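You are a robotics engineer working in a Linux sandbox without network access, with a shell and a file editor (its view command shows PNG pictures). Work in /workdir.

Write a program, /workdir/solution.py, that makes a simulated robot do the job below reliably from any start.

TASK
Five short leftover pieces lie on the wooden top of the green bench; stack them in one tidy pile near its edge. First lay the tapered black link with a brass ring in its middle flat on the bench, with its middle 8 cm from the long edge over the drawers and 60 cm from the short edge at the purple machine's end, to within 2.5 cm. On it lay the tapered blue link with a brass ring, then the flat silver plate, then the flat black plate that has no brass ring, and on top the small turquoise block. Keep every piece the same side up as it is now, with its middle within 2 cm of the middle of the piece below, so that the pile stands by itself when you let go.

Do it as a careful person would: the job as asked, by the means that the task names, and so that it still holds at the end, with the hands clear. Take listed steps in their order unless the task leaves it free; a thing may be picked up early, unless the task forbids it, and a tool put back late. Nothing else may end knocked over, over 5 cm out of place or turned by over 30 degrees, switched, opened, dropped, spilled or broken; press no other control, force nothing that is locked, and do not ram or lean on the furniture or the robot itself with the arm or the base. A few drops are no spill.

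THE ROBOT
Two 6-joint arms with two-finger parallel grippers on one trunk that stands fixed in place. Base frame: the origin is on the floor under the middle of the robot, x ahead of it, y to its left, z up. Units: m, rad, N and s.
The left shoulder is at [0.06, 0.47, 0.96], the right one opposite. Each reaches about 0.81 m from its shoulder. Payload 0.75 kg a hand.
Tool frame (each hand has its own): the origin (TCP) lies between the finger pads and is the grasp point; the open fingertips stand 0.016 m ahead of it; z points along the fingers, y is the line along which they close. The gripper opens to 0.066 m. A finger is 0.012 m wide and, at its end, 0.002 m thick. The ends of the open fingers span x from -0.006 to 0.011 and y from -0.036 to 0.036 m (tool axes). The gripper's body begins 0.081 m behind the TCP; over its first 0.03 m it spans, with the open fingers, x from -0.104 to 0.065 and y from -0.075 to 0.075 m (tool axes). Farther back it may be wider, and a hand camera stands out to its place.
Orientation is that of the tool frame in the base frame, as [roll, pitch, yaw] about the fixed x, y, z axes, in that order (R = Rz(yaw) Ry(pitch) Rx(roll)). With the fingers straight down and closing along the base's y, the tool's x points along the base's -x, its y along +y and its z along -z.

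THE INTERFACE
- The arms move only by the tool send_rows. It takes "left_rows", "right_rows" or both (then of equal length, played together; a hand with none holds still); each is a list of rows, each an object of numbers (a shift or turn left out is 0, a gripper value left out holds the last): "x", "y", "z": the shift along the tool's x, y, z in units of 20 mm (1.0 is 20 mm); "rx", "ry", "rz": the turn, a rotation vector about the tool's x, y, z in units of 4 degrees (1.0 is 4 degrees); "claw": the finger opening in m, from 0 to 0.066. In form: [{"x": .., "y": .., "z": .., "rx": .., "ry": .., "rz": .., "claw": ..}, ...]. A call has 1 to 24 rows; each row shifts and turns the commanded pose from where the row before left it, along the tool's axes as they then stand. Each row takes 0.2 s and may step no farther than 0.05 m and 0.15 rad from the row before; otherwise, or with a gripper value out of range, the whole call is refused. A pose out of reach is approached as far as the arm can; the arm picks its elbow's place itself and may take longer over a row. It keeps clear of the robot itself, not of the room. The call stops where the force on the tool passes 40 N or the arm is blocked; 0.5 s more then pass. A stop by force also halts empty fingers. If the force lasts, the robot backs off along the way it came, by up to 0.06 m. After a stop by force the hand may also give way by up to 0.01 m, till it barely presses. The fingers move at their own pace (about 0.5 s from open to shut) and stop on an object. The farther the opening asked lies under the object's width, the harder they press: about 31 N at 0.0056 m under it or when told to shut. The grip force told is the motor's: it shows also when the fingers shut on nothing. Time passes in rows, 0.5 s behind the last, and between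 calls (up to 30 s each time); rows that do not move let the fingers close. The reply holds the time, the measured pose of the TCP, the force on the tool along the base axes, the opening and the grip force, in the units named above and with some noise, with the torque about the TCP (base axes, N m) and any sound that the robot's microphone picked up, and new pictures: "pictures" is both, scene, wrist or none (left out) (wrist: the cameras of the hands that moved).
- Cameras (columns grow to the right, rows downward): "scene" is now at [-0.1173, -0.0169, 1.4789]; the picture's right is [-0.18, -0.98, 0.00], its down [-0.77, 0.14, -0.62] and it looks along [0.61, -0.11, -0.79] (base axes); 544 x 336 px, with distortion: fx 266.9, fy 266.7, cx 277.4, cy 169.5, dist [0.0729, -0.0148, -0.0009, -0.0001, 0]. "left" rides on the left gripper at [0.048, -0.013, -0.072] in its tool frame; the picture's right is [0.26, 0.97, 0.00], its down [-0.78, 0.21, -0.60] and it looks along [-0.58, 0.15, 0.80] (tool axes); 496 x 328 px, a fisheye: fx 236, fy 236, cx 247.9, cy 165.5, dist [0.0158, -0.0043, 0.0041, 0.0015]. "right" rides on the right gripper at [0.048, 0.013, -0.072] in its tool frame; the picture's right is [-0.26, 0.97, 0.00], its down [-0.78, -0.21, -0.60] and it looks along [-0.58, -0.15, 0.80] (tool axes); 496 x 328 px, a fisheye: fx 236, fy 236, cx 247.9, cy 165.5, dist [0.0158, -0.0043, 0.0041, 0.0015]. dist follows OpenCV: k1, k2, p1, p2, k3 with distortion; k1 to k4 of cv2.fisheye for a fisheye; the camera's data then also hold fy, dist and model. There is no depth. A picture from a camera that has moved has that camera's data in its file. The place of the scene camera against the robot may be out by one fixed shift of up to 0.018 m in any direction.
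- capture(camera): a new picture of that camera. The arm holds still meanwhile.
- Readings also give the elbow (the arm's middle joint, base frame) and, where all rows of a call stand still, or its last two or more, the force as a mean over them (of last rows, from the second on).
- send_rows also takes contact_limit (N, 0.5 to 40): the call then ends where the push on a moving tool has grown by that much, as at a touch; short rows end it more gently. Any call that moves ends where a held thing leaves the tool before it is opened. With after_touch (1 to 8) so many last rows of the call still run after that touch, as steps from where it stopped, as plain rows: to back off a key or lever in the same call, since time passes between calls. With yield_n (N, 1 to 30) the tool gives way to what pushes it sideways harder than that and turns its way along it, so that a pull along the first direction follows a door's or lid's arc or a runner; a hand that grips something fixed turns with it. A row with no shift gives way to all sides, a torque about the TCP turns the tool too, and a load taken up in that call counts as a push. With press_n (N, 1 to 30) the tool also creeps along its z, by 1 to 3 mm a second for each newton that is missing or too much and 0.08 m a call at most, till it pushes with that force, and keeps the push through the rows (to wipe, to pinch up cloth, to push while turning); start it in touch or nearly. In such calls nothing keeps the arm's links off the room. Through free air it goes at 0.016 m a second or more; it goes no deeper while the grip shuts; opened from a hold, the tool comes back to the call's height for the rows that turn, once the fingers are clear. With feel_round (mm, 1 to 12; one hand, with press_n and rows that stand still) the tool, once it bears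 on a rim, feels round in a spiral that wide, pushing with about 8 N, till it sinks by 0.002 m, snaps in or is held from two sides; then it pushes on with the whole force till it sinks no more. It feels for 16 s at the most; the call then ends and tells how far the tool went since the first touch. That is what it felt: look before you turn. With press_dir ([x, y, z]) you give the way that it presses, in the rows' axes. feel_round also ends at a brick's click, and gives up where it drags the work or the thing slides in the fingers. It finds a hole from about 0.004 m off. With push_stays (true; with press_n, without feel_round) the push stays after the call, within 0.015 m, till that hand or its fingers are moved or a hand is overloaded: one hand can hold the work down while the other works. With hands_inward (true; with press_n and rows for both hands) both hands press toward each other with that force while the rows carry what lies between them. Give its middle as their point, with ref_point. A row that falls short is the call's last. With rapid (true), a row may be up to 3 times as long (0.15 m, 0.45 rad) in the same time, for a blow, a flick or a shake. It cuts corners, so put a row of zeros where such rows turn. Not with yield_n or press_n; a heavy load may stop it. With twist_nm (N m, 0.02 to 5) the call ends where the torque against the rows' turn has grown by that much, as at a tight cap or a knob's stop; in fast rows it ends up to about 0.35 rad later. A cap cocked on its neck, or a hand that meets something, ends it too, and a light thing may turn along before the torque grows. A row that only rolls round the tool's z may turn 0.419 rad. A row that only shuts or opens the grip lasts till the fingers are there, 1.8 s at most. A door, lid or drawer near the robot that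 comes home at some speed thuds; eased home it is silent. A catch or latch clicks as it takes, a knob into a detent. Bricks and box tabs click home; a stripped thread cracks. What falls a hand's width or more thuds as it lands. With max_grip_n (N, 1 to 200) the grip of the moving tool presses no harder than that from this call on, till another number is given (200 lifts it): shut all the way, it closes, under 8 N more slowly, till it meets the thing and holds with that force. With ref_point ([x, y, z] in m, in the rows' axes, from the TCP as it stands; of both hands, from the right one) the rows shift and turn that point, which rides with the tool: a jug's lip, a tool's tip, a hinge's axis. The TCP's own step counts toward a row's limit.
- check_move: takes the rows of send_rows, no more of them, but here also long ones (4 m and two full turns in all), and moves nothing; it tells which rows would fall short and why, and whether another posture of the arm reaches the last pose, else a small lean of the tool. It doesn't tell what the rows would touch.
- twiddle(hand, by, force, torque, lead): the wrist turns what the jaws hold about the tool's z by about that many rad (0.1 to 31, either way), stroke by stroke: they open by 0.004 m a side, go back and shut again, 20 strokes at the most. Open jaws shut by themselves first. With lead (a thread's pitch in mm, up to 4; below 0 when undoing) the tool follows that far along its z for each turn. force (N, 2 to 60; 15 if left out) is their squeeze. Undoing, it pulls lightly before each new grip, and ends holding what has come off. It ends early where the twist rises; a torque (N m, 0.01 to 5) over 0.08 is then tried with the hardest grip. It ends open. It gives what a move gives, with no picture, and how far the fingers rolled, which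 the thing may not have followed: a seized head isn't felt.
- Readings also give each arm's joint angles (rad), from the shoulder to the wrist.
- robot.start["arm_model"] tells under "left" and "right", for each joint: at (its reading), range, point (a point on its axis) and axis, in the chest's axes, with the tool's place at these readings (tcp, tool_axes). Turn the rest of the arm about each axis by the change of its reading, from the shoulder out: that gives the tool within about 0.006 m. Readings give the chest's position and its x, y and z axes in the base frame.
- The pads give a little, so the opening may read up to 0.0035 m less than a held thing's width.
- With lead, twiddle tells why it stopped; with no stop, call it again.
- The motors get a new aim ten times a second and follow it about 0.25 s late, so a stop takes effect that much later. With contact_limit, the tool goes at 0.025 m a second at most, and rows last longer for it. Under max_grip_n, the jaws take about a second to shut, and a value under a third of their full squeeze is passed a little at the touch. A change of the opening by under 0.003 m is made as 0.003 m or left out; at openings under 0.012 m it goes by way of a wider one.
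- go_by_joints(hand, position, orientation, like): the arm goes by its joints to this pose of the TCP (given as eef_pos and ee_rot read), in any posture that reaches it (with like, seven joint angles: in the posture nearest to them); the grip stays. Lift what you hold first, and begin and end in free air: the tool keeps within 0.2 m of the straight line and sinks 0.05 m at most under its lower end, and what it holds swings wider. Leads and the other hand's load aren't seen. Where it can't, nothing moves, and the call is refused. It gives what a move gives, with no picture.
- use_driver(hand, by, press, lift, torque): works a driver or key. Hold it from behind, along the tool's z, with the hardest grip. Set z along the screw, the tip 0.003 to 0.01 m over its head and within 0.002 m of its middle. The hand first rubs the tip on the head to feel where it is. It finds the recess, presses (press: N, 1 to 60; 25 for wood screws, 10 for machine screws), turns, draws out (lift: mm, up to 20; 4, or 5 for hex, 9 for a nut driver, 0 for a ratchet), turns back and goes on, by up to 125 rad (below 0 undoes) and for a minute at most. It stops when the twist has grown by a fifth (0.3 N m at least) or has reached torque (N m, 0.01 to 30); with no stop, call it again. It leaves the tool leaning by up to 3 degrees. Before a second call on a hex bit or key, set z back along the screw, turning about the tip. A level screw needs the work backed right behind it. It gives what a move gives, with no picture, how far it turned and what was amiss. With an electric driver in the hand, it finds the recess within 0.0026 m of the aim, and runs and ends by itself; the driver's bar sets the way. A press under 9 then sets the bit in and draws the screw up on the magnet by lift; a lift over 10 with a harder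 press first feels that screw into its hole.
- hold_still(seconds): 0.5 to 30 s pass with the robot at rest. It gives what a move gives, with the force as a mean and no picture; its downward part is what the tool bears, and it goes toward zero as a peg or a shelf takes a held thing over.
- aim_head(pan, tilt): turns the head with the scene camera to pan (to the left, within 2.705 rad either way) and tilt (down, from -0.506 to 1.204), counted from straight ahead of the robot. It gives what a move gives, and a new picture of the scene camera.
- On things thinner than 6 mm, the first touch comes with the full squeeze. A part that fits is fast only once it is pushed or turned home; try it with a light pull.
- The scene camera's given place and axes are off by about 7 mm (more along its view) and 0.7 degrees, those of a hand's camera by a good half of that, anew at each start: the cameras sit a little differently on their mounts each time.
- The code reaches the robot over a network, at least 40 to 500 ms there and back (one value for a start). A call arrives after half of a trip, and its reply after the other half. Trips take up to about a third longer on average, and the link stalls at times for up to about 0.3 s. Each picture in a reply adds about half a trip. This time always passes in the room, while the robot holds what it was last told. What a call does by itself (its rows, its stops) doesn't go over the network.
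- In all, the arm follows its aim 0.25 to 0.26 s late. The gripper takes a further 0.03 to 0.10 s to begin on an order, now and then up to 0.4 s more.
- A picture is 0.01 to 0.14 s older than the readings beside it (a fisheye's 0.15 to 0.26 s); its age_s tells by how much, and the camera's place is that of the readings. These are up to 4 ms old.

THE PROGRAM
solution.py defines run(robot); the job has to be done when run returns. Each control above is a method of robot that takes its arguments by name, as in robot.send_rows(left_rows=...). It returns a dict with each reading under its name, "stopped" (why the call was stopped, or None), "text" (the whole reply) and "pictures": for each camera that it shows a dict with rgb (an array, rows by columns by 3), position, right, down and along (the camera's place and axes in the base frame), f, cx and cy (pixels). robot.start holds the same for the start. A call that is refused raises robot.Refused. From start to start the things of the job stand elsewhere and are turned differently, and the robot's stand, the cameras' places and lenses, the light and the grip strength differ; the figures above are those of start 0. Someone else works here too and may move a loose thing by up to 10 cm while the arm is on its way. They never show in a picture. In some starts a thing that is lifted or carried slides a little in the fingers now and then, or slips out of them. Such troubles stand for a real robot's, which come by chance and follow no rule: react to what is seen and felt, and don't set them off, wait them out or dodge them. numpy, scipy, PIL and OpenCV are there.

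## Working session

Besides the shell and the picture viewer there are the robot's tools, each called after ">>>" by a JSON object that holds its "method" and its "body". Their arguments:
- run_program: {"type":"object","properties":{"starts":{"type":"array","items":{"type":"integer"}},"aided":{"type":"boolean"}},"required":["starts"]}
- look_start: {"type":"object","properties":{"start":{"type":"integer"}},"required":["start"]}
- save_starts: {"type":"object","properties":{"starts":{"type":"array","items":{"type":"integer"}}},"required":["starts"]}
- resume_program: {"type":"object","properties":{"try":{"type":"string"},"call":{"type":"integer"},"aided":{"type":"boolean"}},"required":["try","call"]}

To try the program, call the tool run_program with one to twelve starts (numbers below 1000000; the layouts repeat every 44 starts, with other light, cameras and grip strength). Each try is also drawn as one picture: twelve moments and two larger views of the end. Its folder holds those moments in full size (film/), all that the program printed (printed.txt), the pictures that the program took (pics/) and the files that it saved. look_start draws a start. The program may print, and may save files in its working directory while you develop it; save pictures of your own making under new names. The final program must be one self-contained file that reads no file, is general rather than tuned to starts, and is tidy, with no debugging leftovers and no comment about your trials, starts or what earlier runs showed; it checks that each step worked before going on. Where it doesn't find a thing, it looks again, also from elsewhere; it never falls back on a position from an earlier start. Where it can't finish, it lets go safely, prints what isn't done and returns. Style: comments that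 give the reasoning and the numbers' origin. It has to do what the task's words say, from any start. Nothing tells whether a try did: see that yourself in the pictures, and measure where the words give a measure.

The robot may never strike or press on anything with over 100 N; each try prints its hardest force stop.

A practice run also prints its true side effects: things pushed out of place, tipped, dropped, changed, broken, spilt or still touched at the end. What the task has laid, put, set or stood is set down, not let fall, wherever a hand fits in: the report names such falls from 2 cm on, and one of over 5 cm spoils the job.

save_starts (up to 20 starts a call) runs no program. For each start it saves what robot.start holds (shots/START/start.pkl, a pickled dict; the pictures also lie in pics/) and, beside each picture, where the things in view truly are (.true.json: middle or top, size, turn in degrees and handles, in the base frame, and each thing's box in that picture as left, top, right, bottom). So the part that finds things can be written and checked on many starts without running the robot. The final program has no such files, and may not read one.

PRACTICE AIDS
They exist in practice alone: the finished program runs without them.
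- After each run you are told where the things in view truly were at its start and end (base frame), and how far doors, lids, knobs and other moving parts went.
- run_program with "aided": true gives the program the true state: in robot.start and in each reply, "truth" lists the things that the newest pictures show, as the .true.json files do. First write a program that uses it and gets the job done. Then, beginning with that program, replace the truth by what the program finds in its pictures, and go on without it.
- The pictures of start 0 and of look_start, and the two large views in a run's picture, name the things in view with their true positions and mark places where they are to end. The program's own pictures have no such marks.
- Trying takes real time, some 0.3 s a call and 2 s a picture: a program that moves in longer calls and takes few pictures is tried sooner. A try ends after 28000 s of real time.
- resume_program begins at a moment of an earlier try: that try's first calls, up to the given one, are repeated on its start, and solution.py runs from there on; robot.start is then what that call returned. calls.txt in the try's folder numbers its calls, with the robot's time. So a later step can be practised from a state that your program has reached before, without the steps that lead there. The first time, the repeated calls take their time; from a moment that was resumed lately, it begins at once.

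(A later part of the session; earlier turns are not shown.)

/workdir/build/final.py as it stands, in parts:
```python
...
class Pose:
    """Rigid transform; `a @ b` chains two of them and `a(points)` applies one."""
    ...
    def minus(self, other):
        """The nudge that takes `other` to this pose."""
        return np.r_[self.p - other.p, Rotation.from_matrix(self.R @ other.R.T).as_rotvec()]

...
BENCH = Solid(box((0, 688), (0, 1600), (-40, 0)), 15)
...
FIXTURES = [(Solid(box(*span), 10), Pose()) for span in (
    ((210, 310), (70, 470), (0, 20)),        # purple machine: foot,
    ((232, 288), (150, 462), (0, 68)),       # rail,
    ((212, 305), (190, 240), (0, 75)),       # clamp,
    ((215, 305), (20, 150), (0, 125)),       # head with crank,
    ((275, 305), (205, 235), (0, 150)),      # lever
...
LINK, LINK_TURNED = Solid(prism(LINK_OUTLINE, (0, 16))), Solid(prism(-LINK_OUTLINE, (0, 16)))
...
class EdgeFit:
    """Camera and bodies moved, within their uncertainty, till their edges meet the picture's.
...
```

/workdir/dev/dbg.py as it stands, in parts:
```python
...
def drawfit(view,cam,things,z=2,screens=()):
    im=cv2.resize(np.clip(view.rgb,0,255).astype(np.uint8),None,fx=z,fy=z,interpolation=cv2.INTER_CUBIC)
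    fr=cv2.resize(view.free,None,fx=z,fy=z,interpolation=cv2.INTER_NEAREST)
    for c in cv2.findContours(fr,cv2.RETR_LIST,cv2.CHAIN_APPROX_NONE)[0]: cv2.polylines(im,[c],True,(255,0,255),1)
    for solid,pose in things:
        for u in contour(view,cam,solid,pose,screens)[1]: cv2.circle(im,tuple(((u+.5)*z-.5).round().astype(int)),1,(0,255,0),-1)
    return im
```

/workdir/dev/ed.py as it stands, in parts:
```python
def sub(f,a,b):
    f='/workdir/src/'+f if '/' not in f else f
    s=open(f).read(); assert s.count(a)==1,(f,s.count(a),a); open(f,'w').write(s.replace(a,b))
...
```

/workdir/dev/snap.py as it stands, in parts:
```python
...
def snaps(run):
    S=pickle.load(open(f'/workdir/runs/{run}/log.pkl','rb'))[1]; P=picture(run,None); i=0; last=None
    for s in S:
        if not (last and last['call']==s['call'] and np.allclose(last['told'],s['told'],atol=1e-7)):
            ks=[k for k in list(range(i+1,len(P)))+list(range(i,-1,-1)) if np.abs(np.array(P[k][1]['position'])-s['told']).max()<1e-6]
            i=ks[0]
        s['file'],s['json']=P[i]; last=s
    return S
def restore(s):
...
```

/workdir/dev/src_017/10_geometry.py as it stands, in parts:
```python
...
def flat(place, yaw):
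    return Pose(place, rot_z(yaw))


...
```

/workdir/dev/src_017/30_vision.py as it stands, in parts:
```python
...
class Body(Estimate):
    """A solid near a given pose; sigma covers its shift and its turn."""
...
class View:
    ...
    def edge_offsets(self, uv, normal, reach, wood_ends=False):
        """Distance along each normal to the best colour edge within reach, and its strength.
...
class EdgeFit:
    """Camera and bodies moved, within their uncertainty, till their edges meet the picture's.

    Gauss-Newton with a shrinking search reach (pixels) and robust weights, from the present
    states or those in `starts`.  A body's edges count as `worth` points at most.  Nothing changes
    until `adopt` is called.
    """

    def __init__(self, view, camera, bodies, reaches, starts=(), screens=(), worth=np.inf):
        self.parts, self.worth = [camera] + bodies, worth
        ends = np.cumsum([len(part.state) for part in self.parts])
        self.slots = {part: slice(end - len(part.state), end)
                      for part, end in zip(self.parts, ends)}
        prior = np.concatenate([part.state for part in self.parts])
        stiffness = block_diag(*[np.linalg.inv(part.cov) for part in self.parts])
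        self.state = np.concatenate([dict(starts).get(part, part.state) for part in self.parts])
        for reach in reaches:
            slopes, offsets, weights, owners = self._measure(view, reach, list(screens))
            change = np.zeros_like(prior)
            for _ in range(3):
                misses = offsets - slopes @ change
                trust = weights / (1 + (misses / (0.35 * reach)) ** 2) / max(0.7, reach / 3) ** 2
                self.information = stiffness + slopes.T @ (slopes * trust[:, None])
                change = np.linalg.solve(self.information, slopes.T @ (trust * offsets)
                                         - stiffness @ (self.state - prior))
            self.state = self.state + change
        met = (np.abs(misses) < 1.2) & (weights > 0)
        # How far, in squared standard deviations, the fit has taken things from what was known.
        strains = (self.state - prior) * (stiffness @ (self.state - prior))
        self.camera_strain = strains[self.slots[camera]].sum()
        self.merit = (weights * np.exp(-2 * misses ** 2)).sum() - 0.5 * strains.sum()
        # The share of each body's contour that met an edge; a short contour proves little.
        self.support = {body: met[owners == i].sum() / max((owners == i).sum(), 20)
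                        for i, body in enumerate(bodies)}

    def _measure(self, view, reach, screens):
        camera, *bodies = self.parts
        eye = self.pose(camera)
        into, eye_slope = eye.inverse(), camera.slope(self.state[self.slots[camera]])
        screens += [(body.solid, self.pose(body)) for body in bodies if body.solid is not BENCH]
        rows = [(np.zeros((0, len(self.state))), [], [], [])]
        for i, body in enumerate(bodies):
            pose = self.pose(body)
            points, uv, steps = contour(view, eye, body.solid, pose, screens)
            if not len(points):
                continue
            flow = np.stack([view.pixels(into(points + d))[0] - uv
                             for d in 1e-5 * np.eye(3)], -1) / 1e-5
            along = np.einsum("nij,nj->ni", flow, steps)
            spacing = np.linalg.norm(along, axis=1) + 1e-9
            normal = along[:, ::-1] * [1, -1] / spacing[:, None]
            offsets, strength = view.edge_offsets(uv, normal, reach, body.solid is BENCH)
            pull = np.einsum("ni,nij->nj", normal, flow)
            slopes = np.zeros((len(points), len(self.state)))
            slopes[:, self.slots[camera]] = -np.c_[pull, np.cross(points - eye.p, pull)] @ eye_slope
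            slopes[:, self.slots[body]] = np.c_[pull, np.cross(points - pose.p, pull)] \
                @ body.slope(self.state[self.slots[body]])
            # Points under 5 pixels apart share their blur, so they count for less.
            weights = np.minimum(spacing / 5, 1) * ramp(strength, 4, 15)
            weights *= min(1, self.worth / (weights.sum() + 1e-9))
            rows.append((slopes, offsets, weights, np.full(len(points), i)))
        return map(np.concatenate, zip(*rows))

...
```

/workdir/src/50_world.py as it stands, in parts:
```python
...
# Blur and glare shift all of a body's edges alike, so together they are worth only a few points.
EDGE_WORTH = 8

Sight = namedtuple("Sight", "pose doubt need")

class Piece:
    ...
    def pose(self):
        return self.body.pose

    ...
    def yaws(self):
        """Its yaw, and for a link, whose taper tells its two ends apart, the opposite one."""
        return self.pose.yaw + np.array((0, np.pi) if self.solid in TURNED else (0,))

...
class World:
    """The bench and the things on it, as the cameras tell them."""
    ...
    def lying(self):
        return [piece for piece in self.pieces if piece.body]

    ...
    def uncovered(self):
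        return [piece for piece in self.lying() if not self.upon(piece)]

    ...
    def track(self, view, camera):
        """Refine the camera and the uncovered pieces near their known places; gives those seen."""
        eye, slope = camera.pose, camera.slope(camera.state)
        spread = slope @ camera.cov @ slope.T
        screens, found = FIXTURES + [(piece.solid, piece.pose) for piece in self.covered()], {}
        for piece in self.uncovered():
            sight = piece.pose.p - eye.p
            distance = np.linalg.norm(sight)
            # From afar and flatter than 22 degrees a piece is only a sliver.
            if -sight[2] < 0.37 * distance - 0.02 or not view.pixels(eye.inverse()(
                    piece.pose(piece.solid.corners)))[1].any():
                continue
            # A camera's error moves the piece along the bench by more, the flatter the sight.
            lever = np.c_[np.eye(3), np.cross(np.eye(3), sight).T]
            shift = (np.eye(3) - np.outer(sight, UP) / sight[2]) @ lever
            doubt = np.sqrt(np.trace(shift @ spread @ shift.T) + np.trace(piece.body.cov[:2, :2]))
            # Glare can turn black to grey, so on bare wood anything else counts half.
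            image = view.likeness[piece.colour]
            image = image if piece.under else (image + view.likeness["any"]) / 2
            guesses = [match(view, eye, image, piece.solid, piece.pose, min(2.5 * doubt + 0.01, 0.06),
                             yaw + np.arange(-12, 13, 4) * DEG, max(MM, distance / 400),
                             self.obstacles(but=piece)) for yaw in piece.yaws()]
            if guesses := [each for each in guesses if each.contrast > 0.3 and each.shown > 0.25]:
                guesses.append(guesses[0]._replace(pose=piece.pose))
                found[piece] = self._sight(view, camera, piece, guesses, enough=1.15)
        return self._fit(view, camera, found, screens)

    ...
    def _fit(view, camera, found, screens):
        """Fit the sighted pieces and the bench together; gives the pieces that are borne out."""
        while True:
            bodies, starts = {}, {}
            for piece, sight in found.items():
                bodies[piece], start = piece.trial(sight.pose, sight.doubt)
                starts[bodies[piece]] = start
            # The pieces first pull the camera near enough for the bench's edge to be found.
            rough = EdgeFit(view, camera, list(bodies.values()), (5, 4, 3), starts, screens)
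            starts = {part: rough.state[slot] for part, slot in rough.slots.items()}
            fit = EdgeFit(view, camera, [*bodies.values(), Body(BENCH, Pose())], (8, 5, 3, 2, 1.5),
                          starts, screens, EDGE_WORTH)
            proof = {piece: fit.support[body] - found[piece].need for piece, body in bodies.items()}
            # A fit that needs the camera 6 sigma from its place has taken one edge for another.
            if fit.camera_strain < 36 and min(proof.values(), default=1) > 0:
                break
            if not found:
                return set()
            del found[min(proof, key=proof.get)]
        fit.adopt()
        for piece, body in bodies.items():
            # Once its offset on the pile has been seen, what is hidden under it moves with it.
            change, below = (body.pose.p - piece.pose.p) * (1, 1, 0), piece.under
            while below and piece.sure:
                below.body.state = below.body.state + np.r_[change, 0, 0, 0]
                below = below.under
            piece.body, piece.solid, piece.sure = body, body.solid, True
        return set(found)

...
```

```bash
cd /workdir && export PYTHONPATH=$PYTHONPATH:dev && cat > dev/t_one.py <<'E'
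from snap import *
f=EdgeFit.__init__
def g(self,view,camera,bodies,reaches,starts=(),*a,**k):
    f(self,view,camera,bodies,reaches,starts,*a,**k); st=dict(starts)
    if 'v' in sys.argv or len(reaches)!=5 or reaches[0]!=5 or 1:
        print('   fit',reaches[0],len(reaches),'merit %.0f strain %.0f'%(self.merit,self.camera_strain),'cam',self.pose(camera).minus(camera.pose)*[1e3,1e3,1e3,57,57,57],
          ' | '.join('%s%s>%s %.0f'%('T'*(b.solid is LINK_TURNED),st[b][[0,1,5]]*[1e3,1e3,57],self.state[self.slots[b]][[0,1,5]]*[1e3,1e3,57],self.support[b]*100) if b in st else 'bench %.0f'%(self.support[b]*100) for b in bodies))
EdgeFit.__init__=g
s0=World._sight
def s1(w,view,camera,piece,guesses,*a,**k): print(' ',piece.name,['%.2f/%.2f'%g[1:] for g in guesses]); return s0(w,view,camera,piece,guesses,*a,**k)
World._sight=s1
ims=[]
for a in sys.argv[1:]:
    run,c=a.split(':'); s=[s for s in snaps(run) if s['call']==int(c)][0]; w,v,cam,arm=restore(s); print(a)
    seen=w.track(v,cam); print([p.name for p in seen])
    th=[(p.solid,p.pose) for p in w.lying()]
    ims.append(cv2.resize(drawfit(v,cam.pose,[(p.solid,p.pose) for p in w.uncovered()]+[(BENCH,Pose())],1.5,FIXTURES+th),(744,492)))
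while len(ims)%2: ims.append(ims[0]*0)
cv2.imwrite('pics/a.png',np.vstack([np.hstack(ims[i:i+2]) for i in range(0,len(ims),2)])[...,::-1])
E
python dev/t_one.py 017_start104:94 017_start142:108 017_start147:54 017_start147:56 | cut -c1-260
```

```text
017_start104:94
  blue link ['0.89/1.00', '0.84/1.00', '0.89/1.00']
   fit 5 5 merit 14 strain 0 cam [-0.   0.4  0.1  0.   0.   0. ] [ -3.7 -16.7   0. ]>[ -0.8 -15.9  -0.7] 96
   fit 5 5 merit 10 strain 0 cam [ 0.  0.  0.  0.  0. -0.] T[  1.9 -14.9   0. ]>[-0.6 -0.4  7.4] 74
   fit 5 5 merit 10 strain 0 cam [ 0.1  0.   0.   0.  -0.   0. ] [0. 0. 0.]>[-8.2 -1.1  9.3] 76
  silver plate ['0.80/1.00', '0.80/1.00']
   fit 5 5 merit 13 strain 0 cam [ 0.  -0.1 -0.1  0.   0.   0. ] [2. 0. 0.]>[-0.1  0.8 -0.2] 98
   fit 5 5 merit 13 strain 0 cam [ 0.  -0.1 -0.1  0.   0.   0. ] [0. 0. 0.]>[-0.1  0.8  0. ] 98
  black plate ['0.88/1.00', '0.88/1.00']
   fit 5 5 merit 13 strain 0 cam [-0.  0. -0. -0.  0.  0.] [-2.1 -2.1  0. ]>[ 1.1 -1.5 -0.2] 99
   fit 5 5 merit 13 strain 0 cam [-0.  0. -0. -0.  0.  0.] [0. 0. 0.]>[ 1.1 -1.5 -0.2] 99
  turquoise block ['0.68/1.00', '0.68/1.00']
   fit 5 5 merit 8 strain 0 cam [-0.  0.  0.  0. -0. -0.] [-2.3  0.   4. ]>[-0.3 -0.1 -0.3] 100
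   fit 5 5 merit 8 strain 0 cam [-0.  0.  0.  0. -0. -0.] [0. 0. 0.]>[-0.3 -0.1 -0.4] 100
   fit 5 3 merit 45 strain 0 cam [ 0.   0.4  0.2  0.  -0.   0. ] [ -3.7 -16.7   0. ]>[ -1.4 -15.9  -1.1] 88 | [2. 0. 0.]>[ 0.   0.7 -0.1] 95 | [-2.1 -2.1  0. ]>[-0.4 -1.3  0.1] 90 | [0. 0. 0.]>[-0.   0.2 -0.2] 100
   fit 8 5 merit 30 strain 0 cam [-0.   0.1  0.1 -0.  -0.   0. ] [ -1.4 -15.9  -1.1]>[-7.9 -0.7  8.6] 76 | [ 0.   0.7 -0.1]>[ 0.1  0.3 -0. ] 96 | [-0.4 -1.3  0.1]>[ 0.4 -0.9 -0.1] 96 | [-0.   0.2 -0.2]>[-0.1  0.1 -0.1] 100 | bench 79
   fit 5 3 merit 32 strain 0 cam [ 0.   0.1  0.2  0.  -0.  -0. ] [2. 0. 0.]>[ 0.   0.6 -0.1] 95 | [-2.1 -2.1  0. ]>[-0.4 -1.5  0.1] 90 | [0. 0. 0.]>[-0.   0.  -0.2] 100
   fit 8 5 merit 26 strain 0 cam [-0.1  0.1  0.1 -0.  -0.   0. ] [ 0.   0.6 -0.1]>[ 0.   0.3 -0. ] 96 | [-0.4 -1.5  0.1]>[ 0.4 -0.9 -0.1] 96 | [-0.   0.  -0.2]>[-0.1  0.1 -0.1] 100 | bench 79
['silver plate', 'black plate', 'turquoise block']
017_start142:108
  blue link ['0.89/1.00', '0.80/1.00', '0.89/1.00']
   fit 5 5 merit 74 strain 0 cam [ 0.3  0.4  0.4 -0.4 -0.3  0.1] [-2.  0.  0.]>[-0.8 -1.6  0.2] 95
   fit 5 5 merit 16 strain 0 cam [-0.1 -0.4  0.8  0.4  0.3 -0.1] T[ 1.  1. -4.]>[ 0.4  2.9 -4. ] 40
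   fit 5 5 merit 74 strain 0 cam [ 0.4  0.4  0.4 -0.3 -0.3  0.1] [0. 0. 0.]>[-0.9 -1.6  0.2] 95
  turquoise block ['0.90/0.71', '0.90/0.71']
   fit 5 5 merit 24 strain 0 cam [-0.2  0.9  0.4  0.1 -0.1  0.1] [ -4. -11.   0.]>[-2.6 -9.5 -0.3] 73
   fit 5 5 merit 26 strain 0 cam [ 0.2  0.1  0.3 -0.1 -0.1  0. ] [0. 0. 0.]>[-2.1 -1.  -0.3] 91
   fit 5 3 merit 98 strain 1 cam [ 1.1  1.3  0.6 -0.3 -0.3  0.1] [0. 0. 0.]>[ 0.  -0.5  0.1] 97 | [0. 0. 0.]>[-0.5 -0.2  0.1] 91
   fit 8 5 merit 15 strain 5 cam [ 0.2  2.2 -2.2 -0.7 -1.4  0.2] [ 0.  -0.5  0.1]>[ 2.8 -1.   0.3] 70 | [-0.5 -0.2  0.1]>[ 0.3 -0.3  0.5] 88 | bench 65
   fit 5 3 merit 25 strain 0 cam [ 1.1  0.4  0.7 -0.1 -0.2 -0. ] [0. 0. 0.]>[-0.5 -0.3 -0.2] 91
   fit 8 5 merit 12 strain 4 cam [ 1.9  1.4 -2.  -0.8 -1.1  0.3] [-0.5 -0.3 -0.2]>[ 0.6 -0.9  0.5] 91 | bench 65
['turquoise block']
017_start147:54
  blue link ['0.73/1.00', '0.68/1.00', '0.73/1.00']
   fit 5 5 merit 49 strain 12 cam [-1.6  2.7 -6.2 -1.3  0.3  0.4] [6. 9. 0.]>[3.3 3.9 0.3] 100
   fit 5 5 merit 9 strain 3 cam [-1.2  1.  -2.9 -0.6  0.3  0.1] T[10.  9.  0.]>[ 7.8  6.2 -2.8] 38
   fit 5 5 merit 9 strain 1 cam [ 0.3 -1.2  2.3  0.2  0.  -0.1] [0. 0. 0.]>[ 1.9  2.8 -3.1] 41
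  black plate ['0.96/0.76', '0.96/0.76']
   fit 5 5 merit 9 strain 1 cam [-0.2 -0.  -0.7 -0.4  0.4  0. ] [4. 6. 4.]>[1.1 4.6 2.3] 53
   fit 5 5 merit 14 strain 0 cam [-0.3 -0.1 -0.3 -0.   0.2 -0. ] [0. 0. 0.]>[ 3.5  2.5 -2.1] 54
   fit 5 3 merit 54 strain 13 cam [-3.   1.1 -5.5 -1.5 -0.1  0.2] [6. 9. 0.]>[3.1 1.9 0.1] 100 | [0. 0. 0.]>[-5.2 -0.6  1. ] 49
   fit 8 5 merit 7 strain 4 cam [-3.6 -2.2 -0.4 -0.6  0.5  0. ] [3.1 1.9 0.1]>[ 0.9  1.  -0.1] 72 | [-5.2 -0.6  1. ]>[-2.2  1.2  2.1] 48 | bench 50
   fit 5 3 merit 13 strain 1 cam [-1.  -0.7 -0.7 -0.2  0.4 -0.1] [0. 0. 0.]>[ 0.8  0.7 -1.5] 49
   fit 8 5 merit 5 strain 3 cam [-2.8 -2.1  0.6 -0.3  0.6 -0.1] [ 0.8  0.7 -1.5]>[-1.3  1.5  1.9] 43 | bench 48
['black plate']
017_start147:56
  blue link ['0.70/1.00', '0.65/1.00', '0.70/1.00']
   fit 5 5 merit 46 strain 22 cam [-3.1  2.4 -5.7 -1.  -0.7  0.3] [-1.  5.  0.]>[-1.8 -1.1  0.4] 100
   fit 5 5 merit 9 strain 0 cam [ 0.1  0.  -0.  -0.1  0.   0. ] T[ 3.  6. -4.]>[ 1.6  5.2 -6.1] 29
   fit 5 5 merit 45 strain 22 cam [-3.   2.5 -5.6 -1.1 -0.7  0.3] [0. 0. 0.]>[-1.8 -1.1  0.4] 100
   fit 5 3 merit 44 strain 21 cam [-2.4  2.6 -5.7 -0.9 -0.6  0.3] [-1.  5.  0.]>[-1.3 -0.7  0.3] 100
   fit 8 5 merit 9 strain 1 cam [-0.2  0.6 -0.7  0.1  0.1  0.1] [-1.3 -0.7  0.3]>[-0.1 -1.2 -0.1] 50 | bench 24
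   fit 5 3 merit 0 strain 0 cam [0. 0. 0. 0. 0. 0.] 
   fit 8 5 merit 4 strain 0 cam [-0.2 -0.   0.1  0.   0.1  0.1] bench 26
[]
```

View /workdir/pics/a.png

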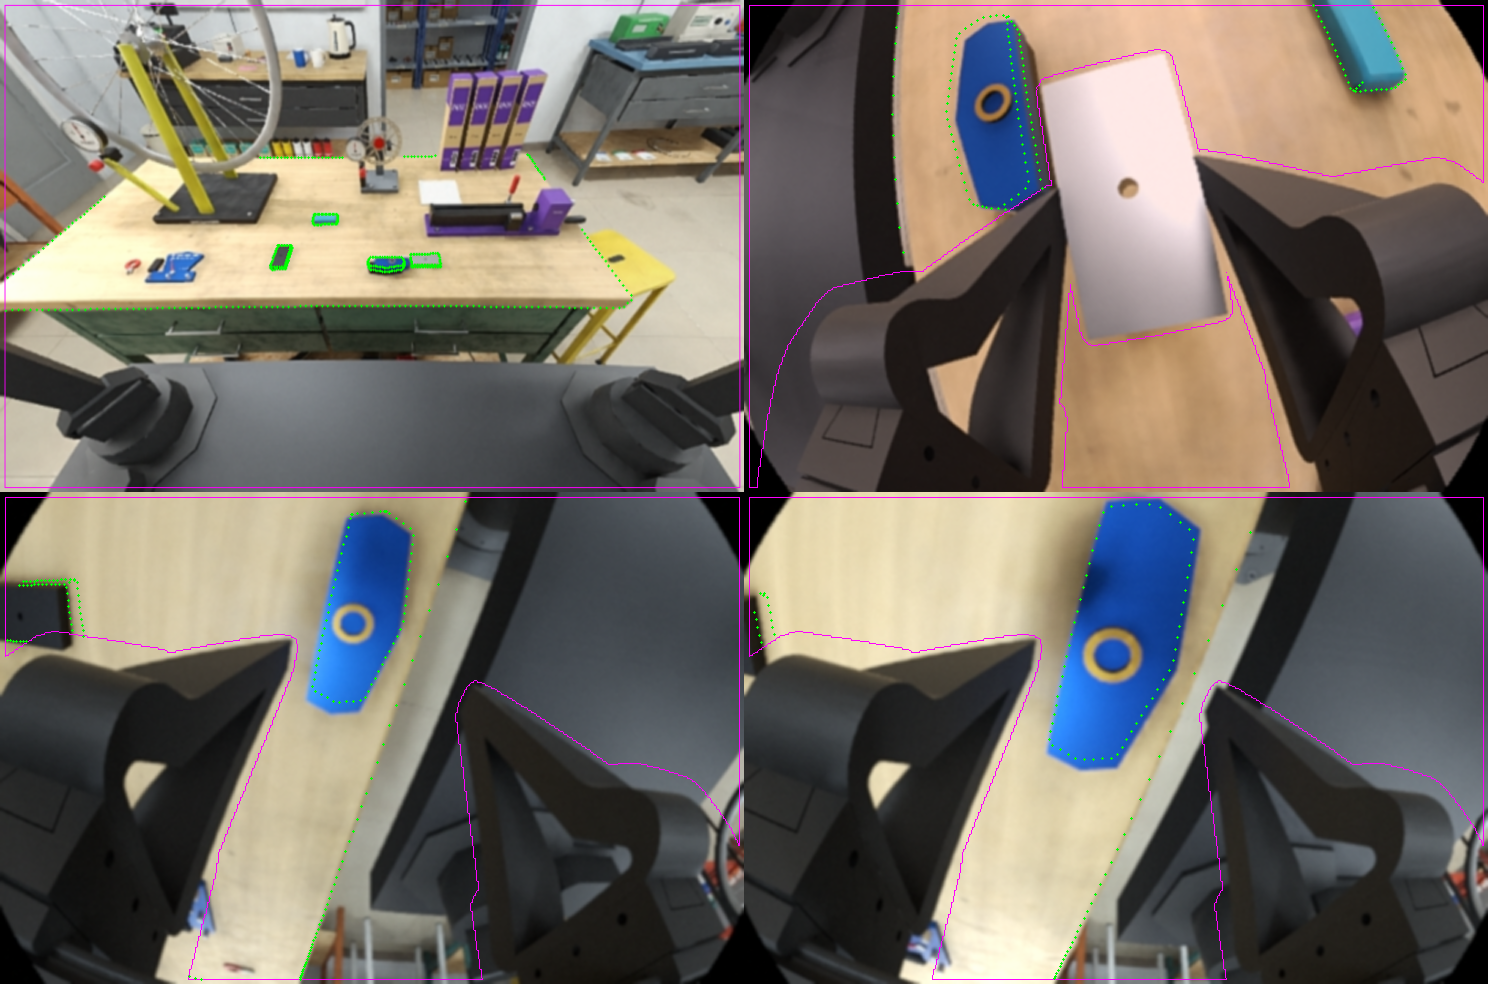

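```bash
cd /workdir && export PYTHONPATH=$PYTHONPATH:dev && cat > /tmp/e.py <<'E'
from ed import *
W,A,P,J,G,V='50_world.py','40_arm.py','60_plan.py','70_job.py','10_geometry.py','30_vision.py'
sub(V,'''    Gauss-Newton with a shrinking search reach (pixels) and robust weights, from the present
    states or those in `starts`.  A body's edges count as `worth` points at most.  Nothing changes
    until `adopt` is called.
''','''    Gauss-Newton with a shrinking search reach (pixels; one for all bodies or one each) and robust
    weights, from the present states or those in `starts`.  A body's edges count as `worth` points
    at most.  Nothing changes until `adopt` is called.
''')
sub(V,'''            slopes, offsets, weights, owners = self._measure(view, reach, list(screens))
            change = np.zeros_like(prior)
''','''            reach = np.broadcast_to(reach, len(bodies))
            slopes, offsets, weights, owners = self._measure(view, reach, list(screens))
            change, reach = np.zeros_like(prior), reach[owners]
''')
sub(V,'''                trust = weights / (1 + (misses / (0.35 * reach)) ** 2) / max(0.7, reach / 3) ** 2
''','''                noise = np.maximum(reach / 3, 0.7)
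                trust = weights / (1 + (misses / (0.35 * reach)) ** 2) / noise ** 2
''')
sub(V,'''[], [], [])]''','''[], [], np.zeros(0, int))]''')
sub(V,'''view.edge_offsets(uv, normal, reach, body.solid is BENCH)''','''view.edge_offsets(uv, normal, reach[i], body.solid is BENCH)''')
sub(W,'''            fit = EdgeFit(view, camera, [*bodies.values(), Body(BENCH, Pose())], (8, 5, 3, 2, 1.5),
                          starts, screens, EDGE_WORTH)
''','''            reaches = [[min(reach, PR)] * len(bodies) + [reach] for reach in (8, 5, 3, 2, 1.5)]
            fit = EdgeFit(view, camera, [*bodies.values(), Body(BENCH, Pose())], reaches, starts,
                          screens, EDGE_WORTH)
''')
sub(W,'''EDGE_WORTH = 8
''','''EDGE_WORTH = 8
PR = 2.5
''')
sub(W,'''                guesses.append(guesses[0]._replace(pose=piece.pose))
''','''                guesses += [guesses[0]._replace(pose=flat(piece.pose.p, yaw)) for yaw in piece.yaws()]
''')
E
python /tmp/e.py && ./build.sh dev && sed -i 's|^O={}|for k,x in os.environ.items():\n    if k.startswith("SET_"): setattr(final,k[4:],eval(x))\nO={}|' dev/t_cmp.py && R=$(ls runs | grep '^017'); export OMP_NUM_THREADS=1 OPENBLAS_NUM_THREADS=1; (SET_PR=2 python dev/t_cmp.py new /tmp/new17b.pkl $R > /tmp/o.txt 2>&1 &) ; SET_PR=3 python dev/t_cmp.py new /tmp/new17.pkl $R >/dev/null; sleep 10; python dev/t_diff.py /tmp/old17.pkl /tmp/new17.pkl | tail -5;  python dev/t_diff.py /tmp/old17.pkl /tmp/new17b.pkl v | tail -n +6
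```

```text
near 608 missed 51 flips 2 off>12 1 
 hand rms [2.4 1.6] max [10.3 10.8] n 595 
 head rms [2.  1.1] max [15.8  4.1] n 303 
 load rms [3.2 2.3 2.2] max [10.8 17.  16.9] n 130 
 rel rms [0.8 2.7] max [ 2.3 18.1] n 55
near 608 missed 52 flips 3 off>12 1 
 hand rms [2.4 1.7] max [ 9.9 10.7] n 596 
 head rms [2.  1.1] max [15.8  4.1] n 303 
 load rms [3.2 2.4 2.2] max [10.8 18.  16.9] n 130 
 rel rms [0.8 2.9] max [ 2.3 19.6] n 54
start102 76  black link d0.16 pile pre [-2.4  1.1  0. ] | - | [-3.5  1.4  0. ] -0 su78
start102 79  black link d0.15 pile pre [-2.4  1.1  0. ] | - | [-3.1  0.6  0. ] -0 su100
start102 82  black link d0.17 pile pre [-2.4  1.1  0. ] | - | [-2.3  1.  -0. ] 0 su100
start102 83  black link d0.17 pile pre [-2.4  1.1  0. ] | - | [-2.3  1.1 -0. ] 0 su100
start102 86  black link d0.17 pile pre [-2.4  1.1  0. ] | [-2.8  2.7  0. ] 0 su100 | -
start102 95  black link d0.19 pile pre [-2.8  2.7  0. ] | [-0.3  3.6  0. ] 179 su43 | [-3.   2.6  0. ] 0 su100
start102 130  turquoise block d0.14  pre [-3.   0.9  0. ] | [-7.3  0.5 -0. ] 0 su70 | [-3.2  0.9  0. ] 0 su90
start104 71  black link d0.15 pile pre [-2.1  0.1  0. ] | - | [-2.4 -0.8  0. ] 0 su86
start104 94 HEAD blue link d0.74 pile pre [-2.4 -1.8 16. ] | [-1.5 16.2 -0. ] -0 su77 | [-2.1  1.2 -0. ] -1 su94
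start104 100  silver plate d0.19  pre [-1.7 -0.3  0. ] | [0.6 2.8 0. ] 0 su50 | [-2.3  6.1  0. ] -0 su83
start104 102  blue link d0.16 pile pre [-2.6 11.5 -0. ] | - | [ 0.1 10.  -0.1] -179 su62
start104 110 HEAD blue link d0.74 pile pre [-2.6 11.5 -0. ] | [-2.2 11.5 -0. ] -0 su65 | [-1.7  0.9 -0. ] -1 su91
start104 110 HEAD silver plate d0.77  pre [-1.5  5.4 18.3] | [-5.3  4.1 15.7] 0 su58 | [-15.8   4.1  16.7] -0 su98
start104 145 HEAD silver plate d0.73 pile pre [-1.7 10.3 -0. ] | [-2.7  5.8 -0. ] -0 su74 | [-3.   1.4 -0. ] -1 su79
start104 181 HEAD black plate d0.72 pile pre [-2.6  7.4 -0.2] | [-1.7  6.3 -0.1] 1 su68 | [ 0.4 -0.  -0.2] 1 su93
start104 205  black plate d0.16 pile pre [-1.7  6.3 -0.1] | [-2.8  7.4  0. ] 1 su56 | -
start136 33  black link d0.10  pre [ 0.1 -0.1 -0. ] | - | [ 0.3 -0.3 -0. ] 0 su89
start137 246  turquoise block d0.18  pre [-1.4  0.6 -0. ] | [-4.6  1.  -0. ] 0 su87 | [-1.6  0.9 -0. ] -0 su83
start138 66  black plate d0.17  pre [-1.9  1.8  0. ] | [ 0.4  1.1 -0. ] 2 su65 | -
start138 135  blue link d0.17 pile pre [-5.5  0.8  0.1] | - | [-2.1 -0.2 -0.2] -0 su100
start138 196  black plate d0.19 pile pre [-3.1  0.9  0.1] | - | [-2.9  0.4  0.1] 0 su92
start139 178  black plate d0.17 pile pre [-2.5 -0.7  0.1] | - | [-1.2 -0.9 -0. ] -0 su88
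start142 108  blue link d0.18 pile pre [-2.9 -0.3  0. ] | [-0.1 -1.3 -0.1] 0 su70 | -
start147 54  blue link d0.18  pre [-0.2 -1.9 -0. ] | [ 0.8 -0.9 -0. ] -0 su72 | -
start147 56  blue link d0.14  pre [ 0.8 -0.9 -0. ] | [ 0.7 -2.  -0. ] -0 su50 | -
start147 216  turquoise block d0.15  pre [-0.5 -0.9 -0. ] | [ 0.1  0.1 -0. ] 0 su78 | -
start149 25  black link d0.12  pre [ 0.2 -0.5 -0. ] | - | [ 0.1 -0.3  0. ] -0 su95
start97 105  silver plate d0.16  pre [-6.8 -6.7 -0. ] | [-2.1 -4.   0. ] -0 su83 | [-2.1 -8.   0. ] -0 su73
```

```bash
cd /workdir && export PYTHONPATH=$PYTHONPATH:dev && python dev/t_one.py 017_start142:108 017_start147:54 017_start147:56 017_start102:86 017_start147:216 017_start104:74 | cut -c1-240
```

```text
017_start142:108
  blue link ['0.89/1.00', '0.80/1.00', '0.89/1.00', '0.89/1.00']
   fit 5 5 merit 74 strain 0 cam [ 0.3  0.4  0.4 -0.4 -0.3  0.1] [-2.  0.  0.]>[-0.8 -1.6  0.2] 95
   fit 5 5 merit 16 strain 0 cam [-0.1 -0.4  0.8  0.4  0.3 -0.1] T[ 1.  1. -4.]>[ 0.4  2.9 -4. ] 40
   fit 5 5 merit 74 strain 0 cam [ 0.4  0.4  0.4 -0.3 -0.3  0.1] [0. 0. 0.]>[-0.9 -1.6  0.2] 95
   fit 5 5 merit 15 strain 1 cam [-0.3 -0.6  2.1  0.6  0.2 -0.2] T[0. 0. 0.]>[-0.9  4.2 -2.1] 34
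  turquoise block ['0.90/0.71', '0.90/0.71']
   fit 5 5 merit 24 strain 0 cam [-0.2  0.9  0.4  0.1 -0.1  0.1] [ -4. -11.   0.]>[-2.6 -9.5 -0.3] 73
   fit 5 5 merit 26 strain 0 cam [ 0.2  0.1  0.3 -0.1 -0.1  0. ] [0. 0. 0.]>[-2.1 -1.  -0.3] 91
   fit 5 3 merit 98 strain 1 cam [ 1.1  1.3  0.6 -0.3 -0.3  0.1] [0. 0. 0.]>[ 0.  -0.5  0.1] 97 | [0. 0. 0.]>[-0.5 -0.2  0.1] 91
   fit [2.5, 2.5, 8] 5 merit 15 strain 5 cam [ 0.3  2.3 -2.2 -0.7 -1.4  0.2] [ 0.  -0.5  0.1]>[ 2.8 -1.1  0.2] 70 | [-0.5 -0.2  0.1]>[ 0.3 -0.3  0.5] 90 | bench 65
   fit 5 3 merit 25 strain 0 cam [ 1.1  0.4  0.7 -0.1 -0.2 -0. ] [0. 0. 0.]>[-0.5 -0.3 -0.2] 91
   fit [2.5, 8] 5 merit 12 strain 4 cam [ 1.9  1.5 -2.1 -0.8 -1.1  0.3] [-0.5 -0.3 -0.2]>[ 0.6 -0.9  0.5] 91 | bench 65
['turquoise block']
017_start147:54
  blue link ['0.73/1.00', '0.68/1.00', '0.73/1.00', '0.73/1.00']
   fit 5 5 merit 49 strain 12 cam [-1.6  2.7 -6.2 -1.3  0.3  0.4] [6. 9. 0.]>[3.3 3.9 0.3] 100
   fit 5 5 merit 9 strain 3 cam [-1.2  1.  -2.9 -0.6  0.3  0.1] T[10.  9.  0.]>[ 7.8  6.2 -2.8] 38
   fit 5 5 merit 9 strain 1 cam [ 0.3 -1.2  2.3  0.2  0.  -0.1] [0. 0. 0.]>[ 1.9  2.8 -3.1] 41
   fit 5 5 merit 5 strain 1 cam [ 0.2 -1.   2.   0.2 -0.  -0.1] T[0. 0. 0.]>[2.5 0.9 3.3] 34
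  black plate ['0.96/0.76', '0.96/0.76']
   fit 5 5 merit 9 strain 1 cam [-0.2 -0.  -0.7 -0.4  0.4  0. ] [4. 6. 4.]>[1.1 4.6 2.3] 53
   fit 5 5 merit 14 strain 0 cam [-0.3 -0.1 -0.3 -0.   0.2 -0. ] [0. 0. 0.]>[ 3.5  2.5 -2.1] 54
   fit 5 3 merit 54 strain 13 cam [-3.   1.1 -5.5 -1.5 -0.1  0.2] [6. 9. 0.]>[3.1 1.9 0.1] 100 | [0. 0. 0.]>[-5.2 -0.6  1. ] 49
   fit [2.5, 2.5, 8] 5 merit 11 strain 3 cam [-4.  -1.8 -0.3 -0.4  0.3  0.1] [3.1 1.9 0.1]>[ 1.   1.7 -0.2] 72 | [-5.2 -0.6  1. ]>[-1.7  0.1 -1.4] 54 | bench 49
   fit 5 3 merit 13 strain 1 cam [-1.  -0.7 -0.7 -0.2  0.4 -0.1] [0. 0. 0.]>[ 0.8  0.7 -1.5] 49
   fit [2.5, 8] 5 merit 9 strain 3 cam [-3.1 -1.5  0.5 -0.2  0.5  0.1] [ 0.8  0.7 -1.5]>[-0.8  1.  -1.5] 53 | bench 47
['black plate']
017_start147:56
  blue link ['0.70/1.00', '0.65/1.00', '0.70/1.00', '0.70/1.00']
   fit 5 5 merit 46 strain 22 cam [-3.1  2.4 -5.7 -1.  -0.7  0.3] [-1.  5.  0.]>[-1.8 -1.1  0.4] 100
   fit 5 5 merit 9 strain 0 cam [ 0.1  0.  -0.  -0.1  0.   0. ] T[ 3.  6. -4.]>[ 1.6  5.2 -6.1] 29
   fit 5 5 merit 45 strain 22 cam [-3.   2.5 -5.6 -1.1 -0.7  0.3] [0. 0. 0.]>[-1.8 -1.1  0.4] 100
   fit 5 5 merit 9 strain 2 cam [-1.   0.5 -1.8 -0.2 -0.2  0.1] T[0. 0. 0.]>[ 0.3  1.4 -3.3] 26
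   fit 5 3 merit 44 strain 21 cam [-2.4  2.6 -5.7 -0.9 -0.6  0.3] [-1.  5.  0.]>[-1.3 -0.7  0.3] 100
   fit [2.5, 8] 5 merit 8 strain 1 cam [-0.3  0.6 -0.7  0.1  0.1  0.1] [-1.3 -0.7  0.3]>[-0.1 -1.2 -0.1] 50 | bench 29
   fit 5 3 merit 0 strain 0 cam [0. 0. 0. 0. 0. 0.] 
   fit [8] 5 merit 4 strain 0 cam [-0.2 -0.   0.1  0.   0.1  0.1] bench 26
[]
017_start102:86
  black link ['0.76/0.63', '0.71/0.70', '0.76/0.63', '0.76/0.63']
   fit 5 5 merit 10 strain 2 cam [  3.2 -23.1   9.5  -0.6  -0.5   0.2] [  1.   19.  -11.9]>[  1.3   6.2 -18.9] 25
   fit 5 5 merit 11 strain 1 cam [  0.5 -16.5  -0.6  -0.2  -0.1   0.1] T[  4.   24.  -11.9]>[ 4.5  4.5 -9.4] 37
   fit 5 5 merit 40 strain 0 cam [ 1.8 -2.9 -0.3 -0.1  0.7  0. ] [0. 0. 0.]>[-0.5  0.7  0.5] 100
   fit 5 5 merit 30 strain 0 cam [ 1.8 -2.9 -0.3 -0.1  0.7  0. ] T[0. 0. 0.]>[-0.3  0.8 -9.6] 83
  black plate ['0.35/0.80', '0.35/0.80']
   fit 5 5 merit 15 strain 0 cam [-0.1 -1.3  8.1 -0.2 -1.1  0.1] [-16.  -9.   0.]>[-0.7  0.5  2.8] 60
   fit 5 5 merit 35 strain 0 cam [ 2.2 -3.7  2.3 -0.6  0.3  0.2] [0. 0. 0.]>[-0.7  0.9  1. ] 100
  turquoise block ['0.83/0.44', '0.83/0.44']
   fit 5 5 merit 7 strain 0 cam [-0.2  3.3 -5.1  0.5  0.7 -0.2] [  3.   -6.  -11.9]>[-2.5 -1.1 -9.6] 49
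   fit 5 5 merit 17 strain 0 cam [ 0.7  0.1 -0.3  0.1  0.4 -0. ] [0. 0. 0.]>[ 0.7  0.1 -0.5] 68
   fit 5 3 merit 74 strain 0 cam [ 1.1 -0.8 -0.6 -0.3  0.2  0.1] [0. 0. 0.]>[0.1 0.4 0.5] 66 | [0. 0. 0.]>[-0.9  1.4  0.7] 100 | [0. 0. 0.]>[ 0.9 -1.5 -0.2] 65
   fit [2.5, 2.5, 2.5, 8] 5 merit 28 strain 0 cam [ 1.7 -0.7  0.3 -0.7  0.4  0.2] [0.1 0.4 0.5]>[-0.4  1.6  0.2] 100 | [-0.9  1.4  0.7]>[-0.9  0.4  0.5] 100 | [ 0.9 -1.5 -0.2]>[ 1.2 -1.8  0.3] 68 | bench 60
['black link', 'turquoise block', 'black plate']
017_start147:216
  black plate ['0.77/0.26', '0.77/0.26']
   fit 5 5 merit 34 strain 1 cam [-0.3 -0.3  1.6 -0.  -0.1 -0.1] [19.  5.  0.]>[13.7  5.   0.3] 95
   fit 5 5 merit 16 strain 0 cam [-0.1 -0.2 -0.9  0.1  0.  -0. ] [0. 0. 0.]>[-4.4 -0.6  0.4] 100
  turquoise block ['0.87/1.00', '0.87/1.00']
   fit 5 5 merit 44 strain 0 cam [ 0.2  0.3 -1.5 -0.2  0.2  0.3] [0. 1. 0.]>[0.5 1.1 0.4] 80
   fit 5 5 merit 44 strain 0 cam [ 0.2  0.3 -1.4 -0.2  0.2  0.3] [0. 0. 0.]>[0.5 1.1 0.4] 81
   fit 5 3 merit 61 strain 14 cam [-0.3 -0.8 -1.3 -0.4  1.1  0.3] [19.  5.  0.]>[4.9 0.3 0.2] 82 | [0. 0. 0.]>[-2.1 -0.7  0.4] 83
   fit [2.5, 2.5, 8] 5 merit 1 strain 9 cam [-0.3 -0.1  2.3 -0.4  0.5  0.3] [4.9 0.3 0.2]>[ 3.1  0.8 -0.1] 88 | [-2.1 -0.7  0.4]>[-0.8 -0.9  0.1] 61 | bench 0
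   fit 5 3 merit 23 strain 9 cam [-2.4 -2.   5.4 -0.1 -0.2 -0.3] [19.  5.  0.]>[2.8 1.4 0.2] 86
   fit [2.5, 8] 5 merit -0 strain 9 cam [-1.3 -0.9  5.6 -0.2 -0.1 -0. ] [2.8 1.4 0.2]>[ 2.1  1.1 -0. ] 88 | bench 0
['black plate']
017_start104:74
  black link ['0.75/0.67', '0.71/0.62', '0.75/0.67', '0.75/0.67']
   fit 5 5 merit 21 strain 1 cam [-5.1  1.3 -5.8  1.1 -0.1 -1.1] [  3. -10.   0.]>[-3.8 -9.9 -1.5] 70
   fit 5 5 merit 13 strain 2 cam [-7.9 -2.5 -8.   1.8 -0.3 -1.8] T[ 5.  8. -0.]>[-4.9  8.4  0.3] 51
   fit 5 5 merit 16 strain 1 cam [-4.4 -1.7 -4.1  0.9 -0.3 -1. ] [0. 0. 0.]>[-5.1  4.4 -0.9] 57
   fit 5 5 merit 10 strain 1 cam [ 6.1  1.8  4.3 -1.   0.6  1.2] T[ 0.  0. -0.]>[ 5.3 -1.1  2.9] 43
   fit 5 3 merit 20 strain 4 cam [ 1.7  8.4 -3.5  0.3  1.2  0.2] [  3. -10.   0.]>[ 0.6 -1.7  0.2] 65
   fit [2.5, 8] 5 merit 8 strain 3 cam [-0.   7.5 -3.7  0.4  0.9  0.1] [ 0.6 -1.7  0.2]>[-0.6 -1.4 -0.1] 68 | bench 25
['black link']
```

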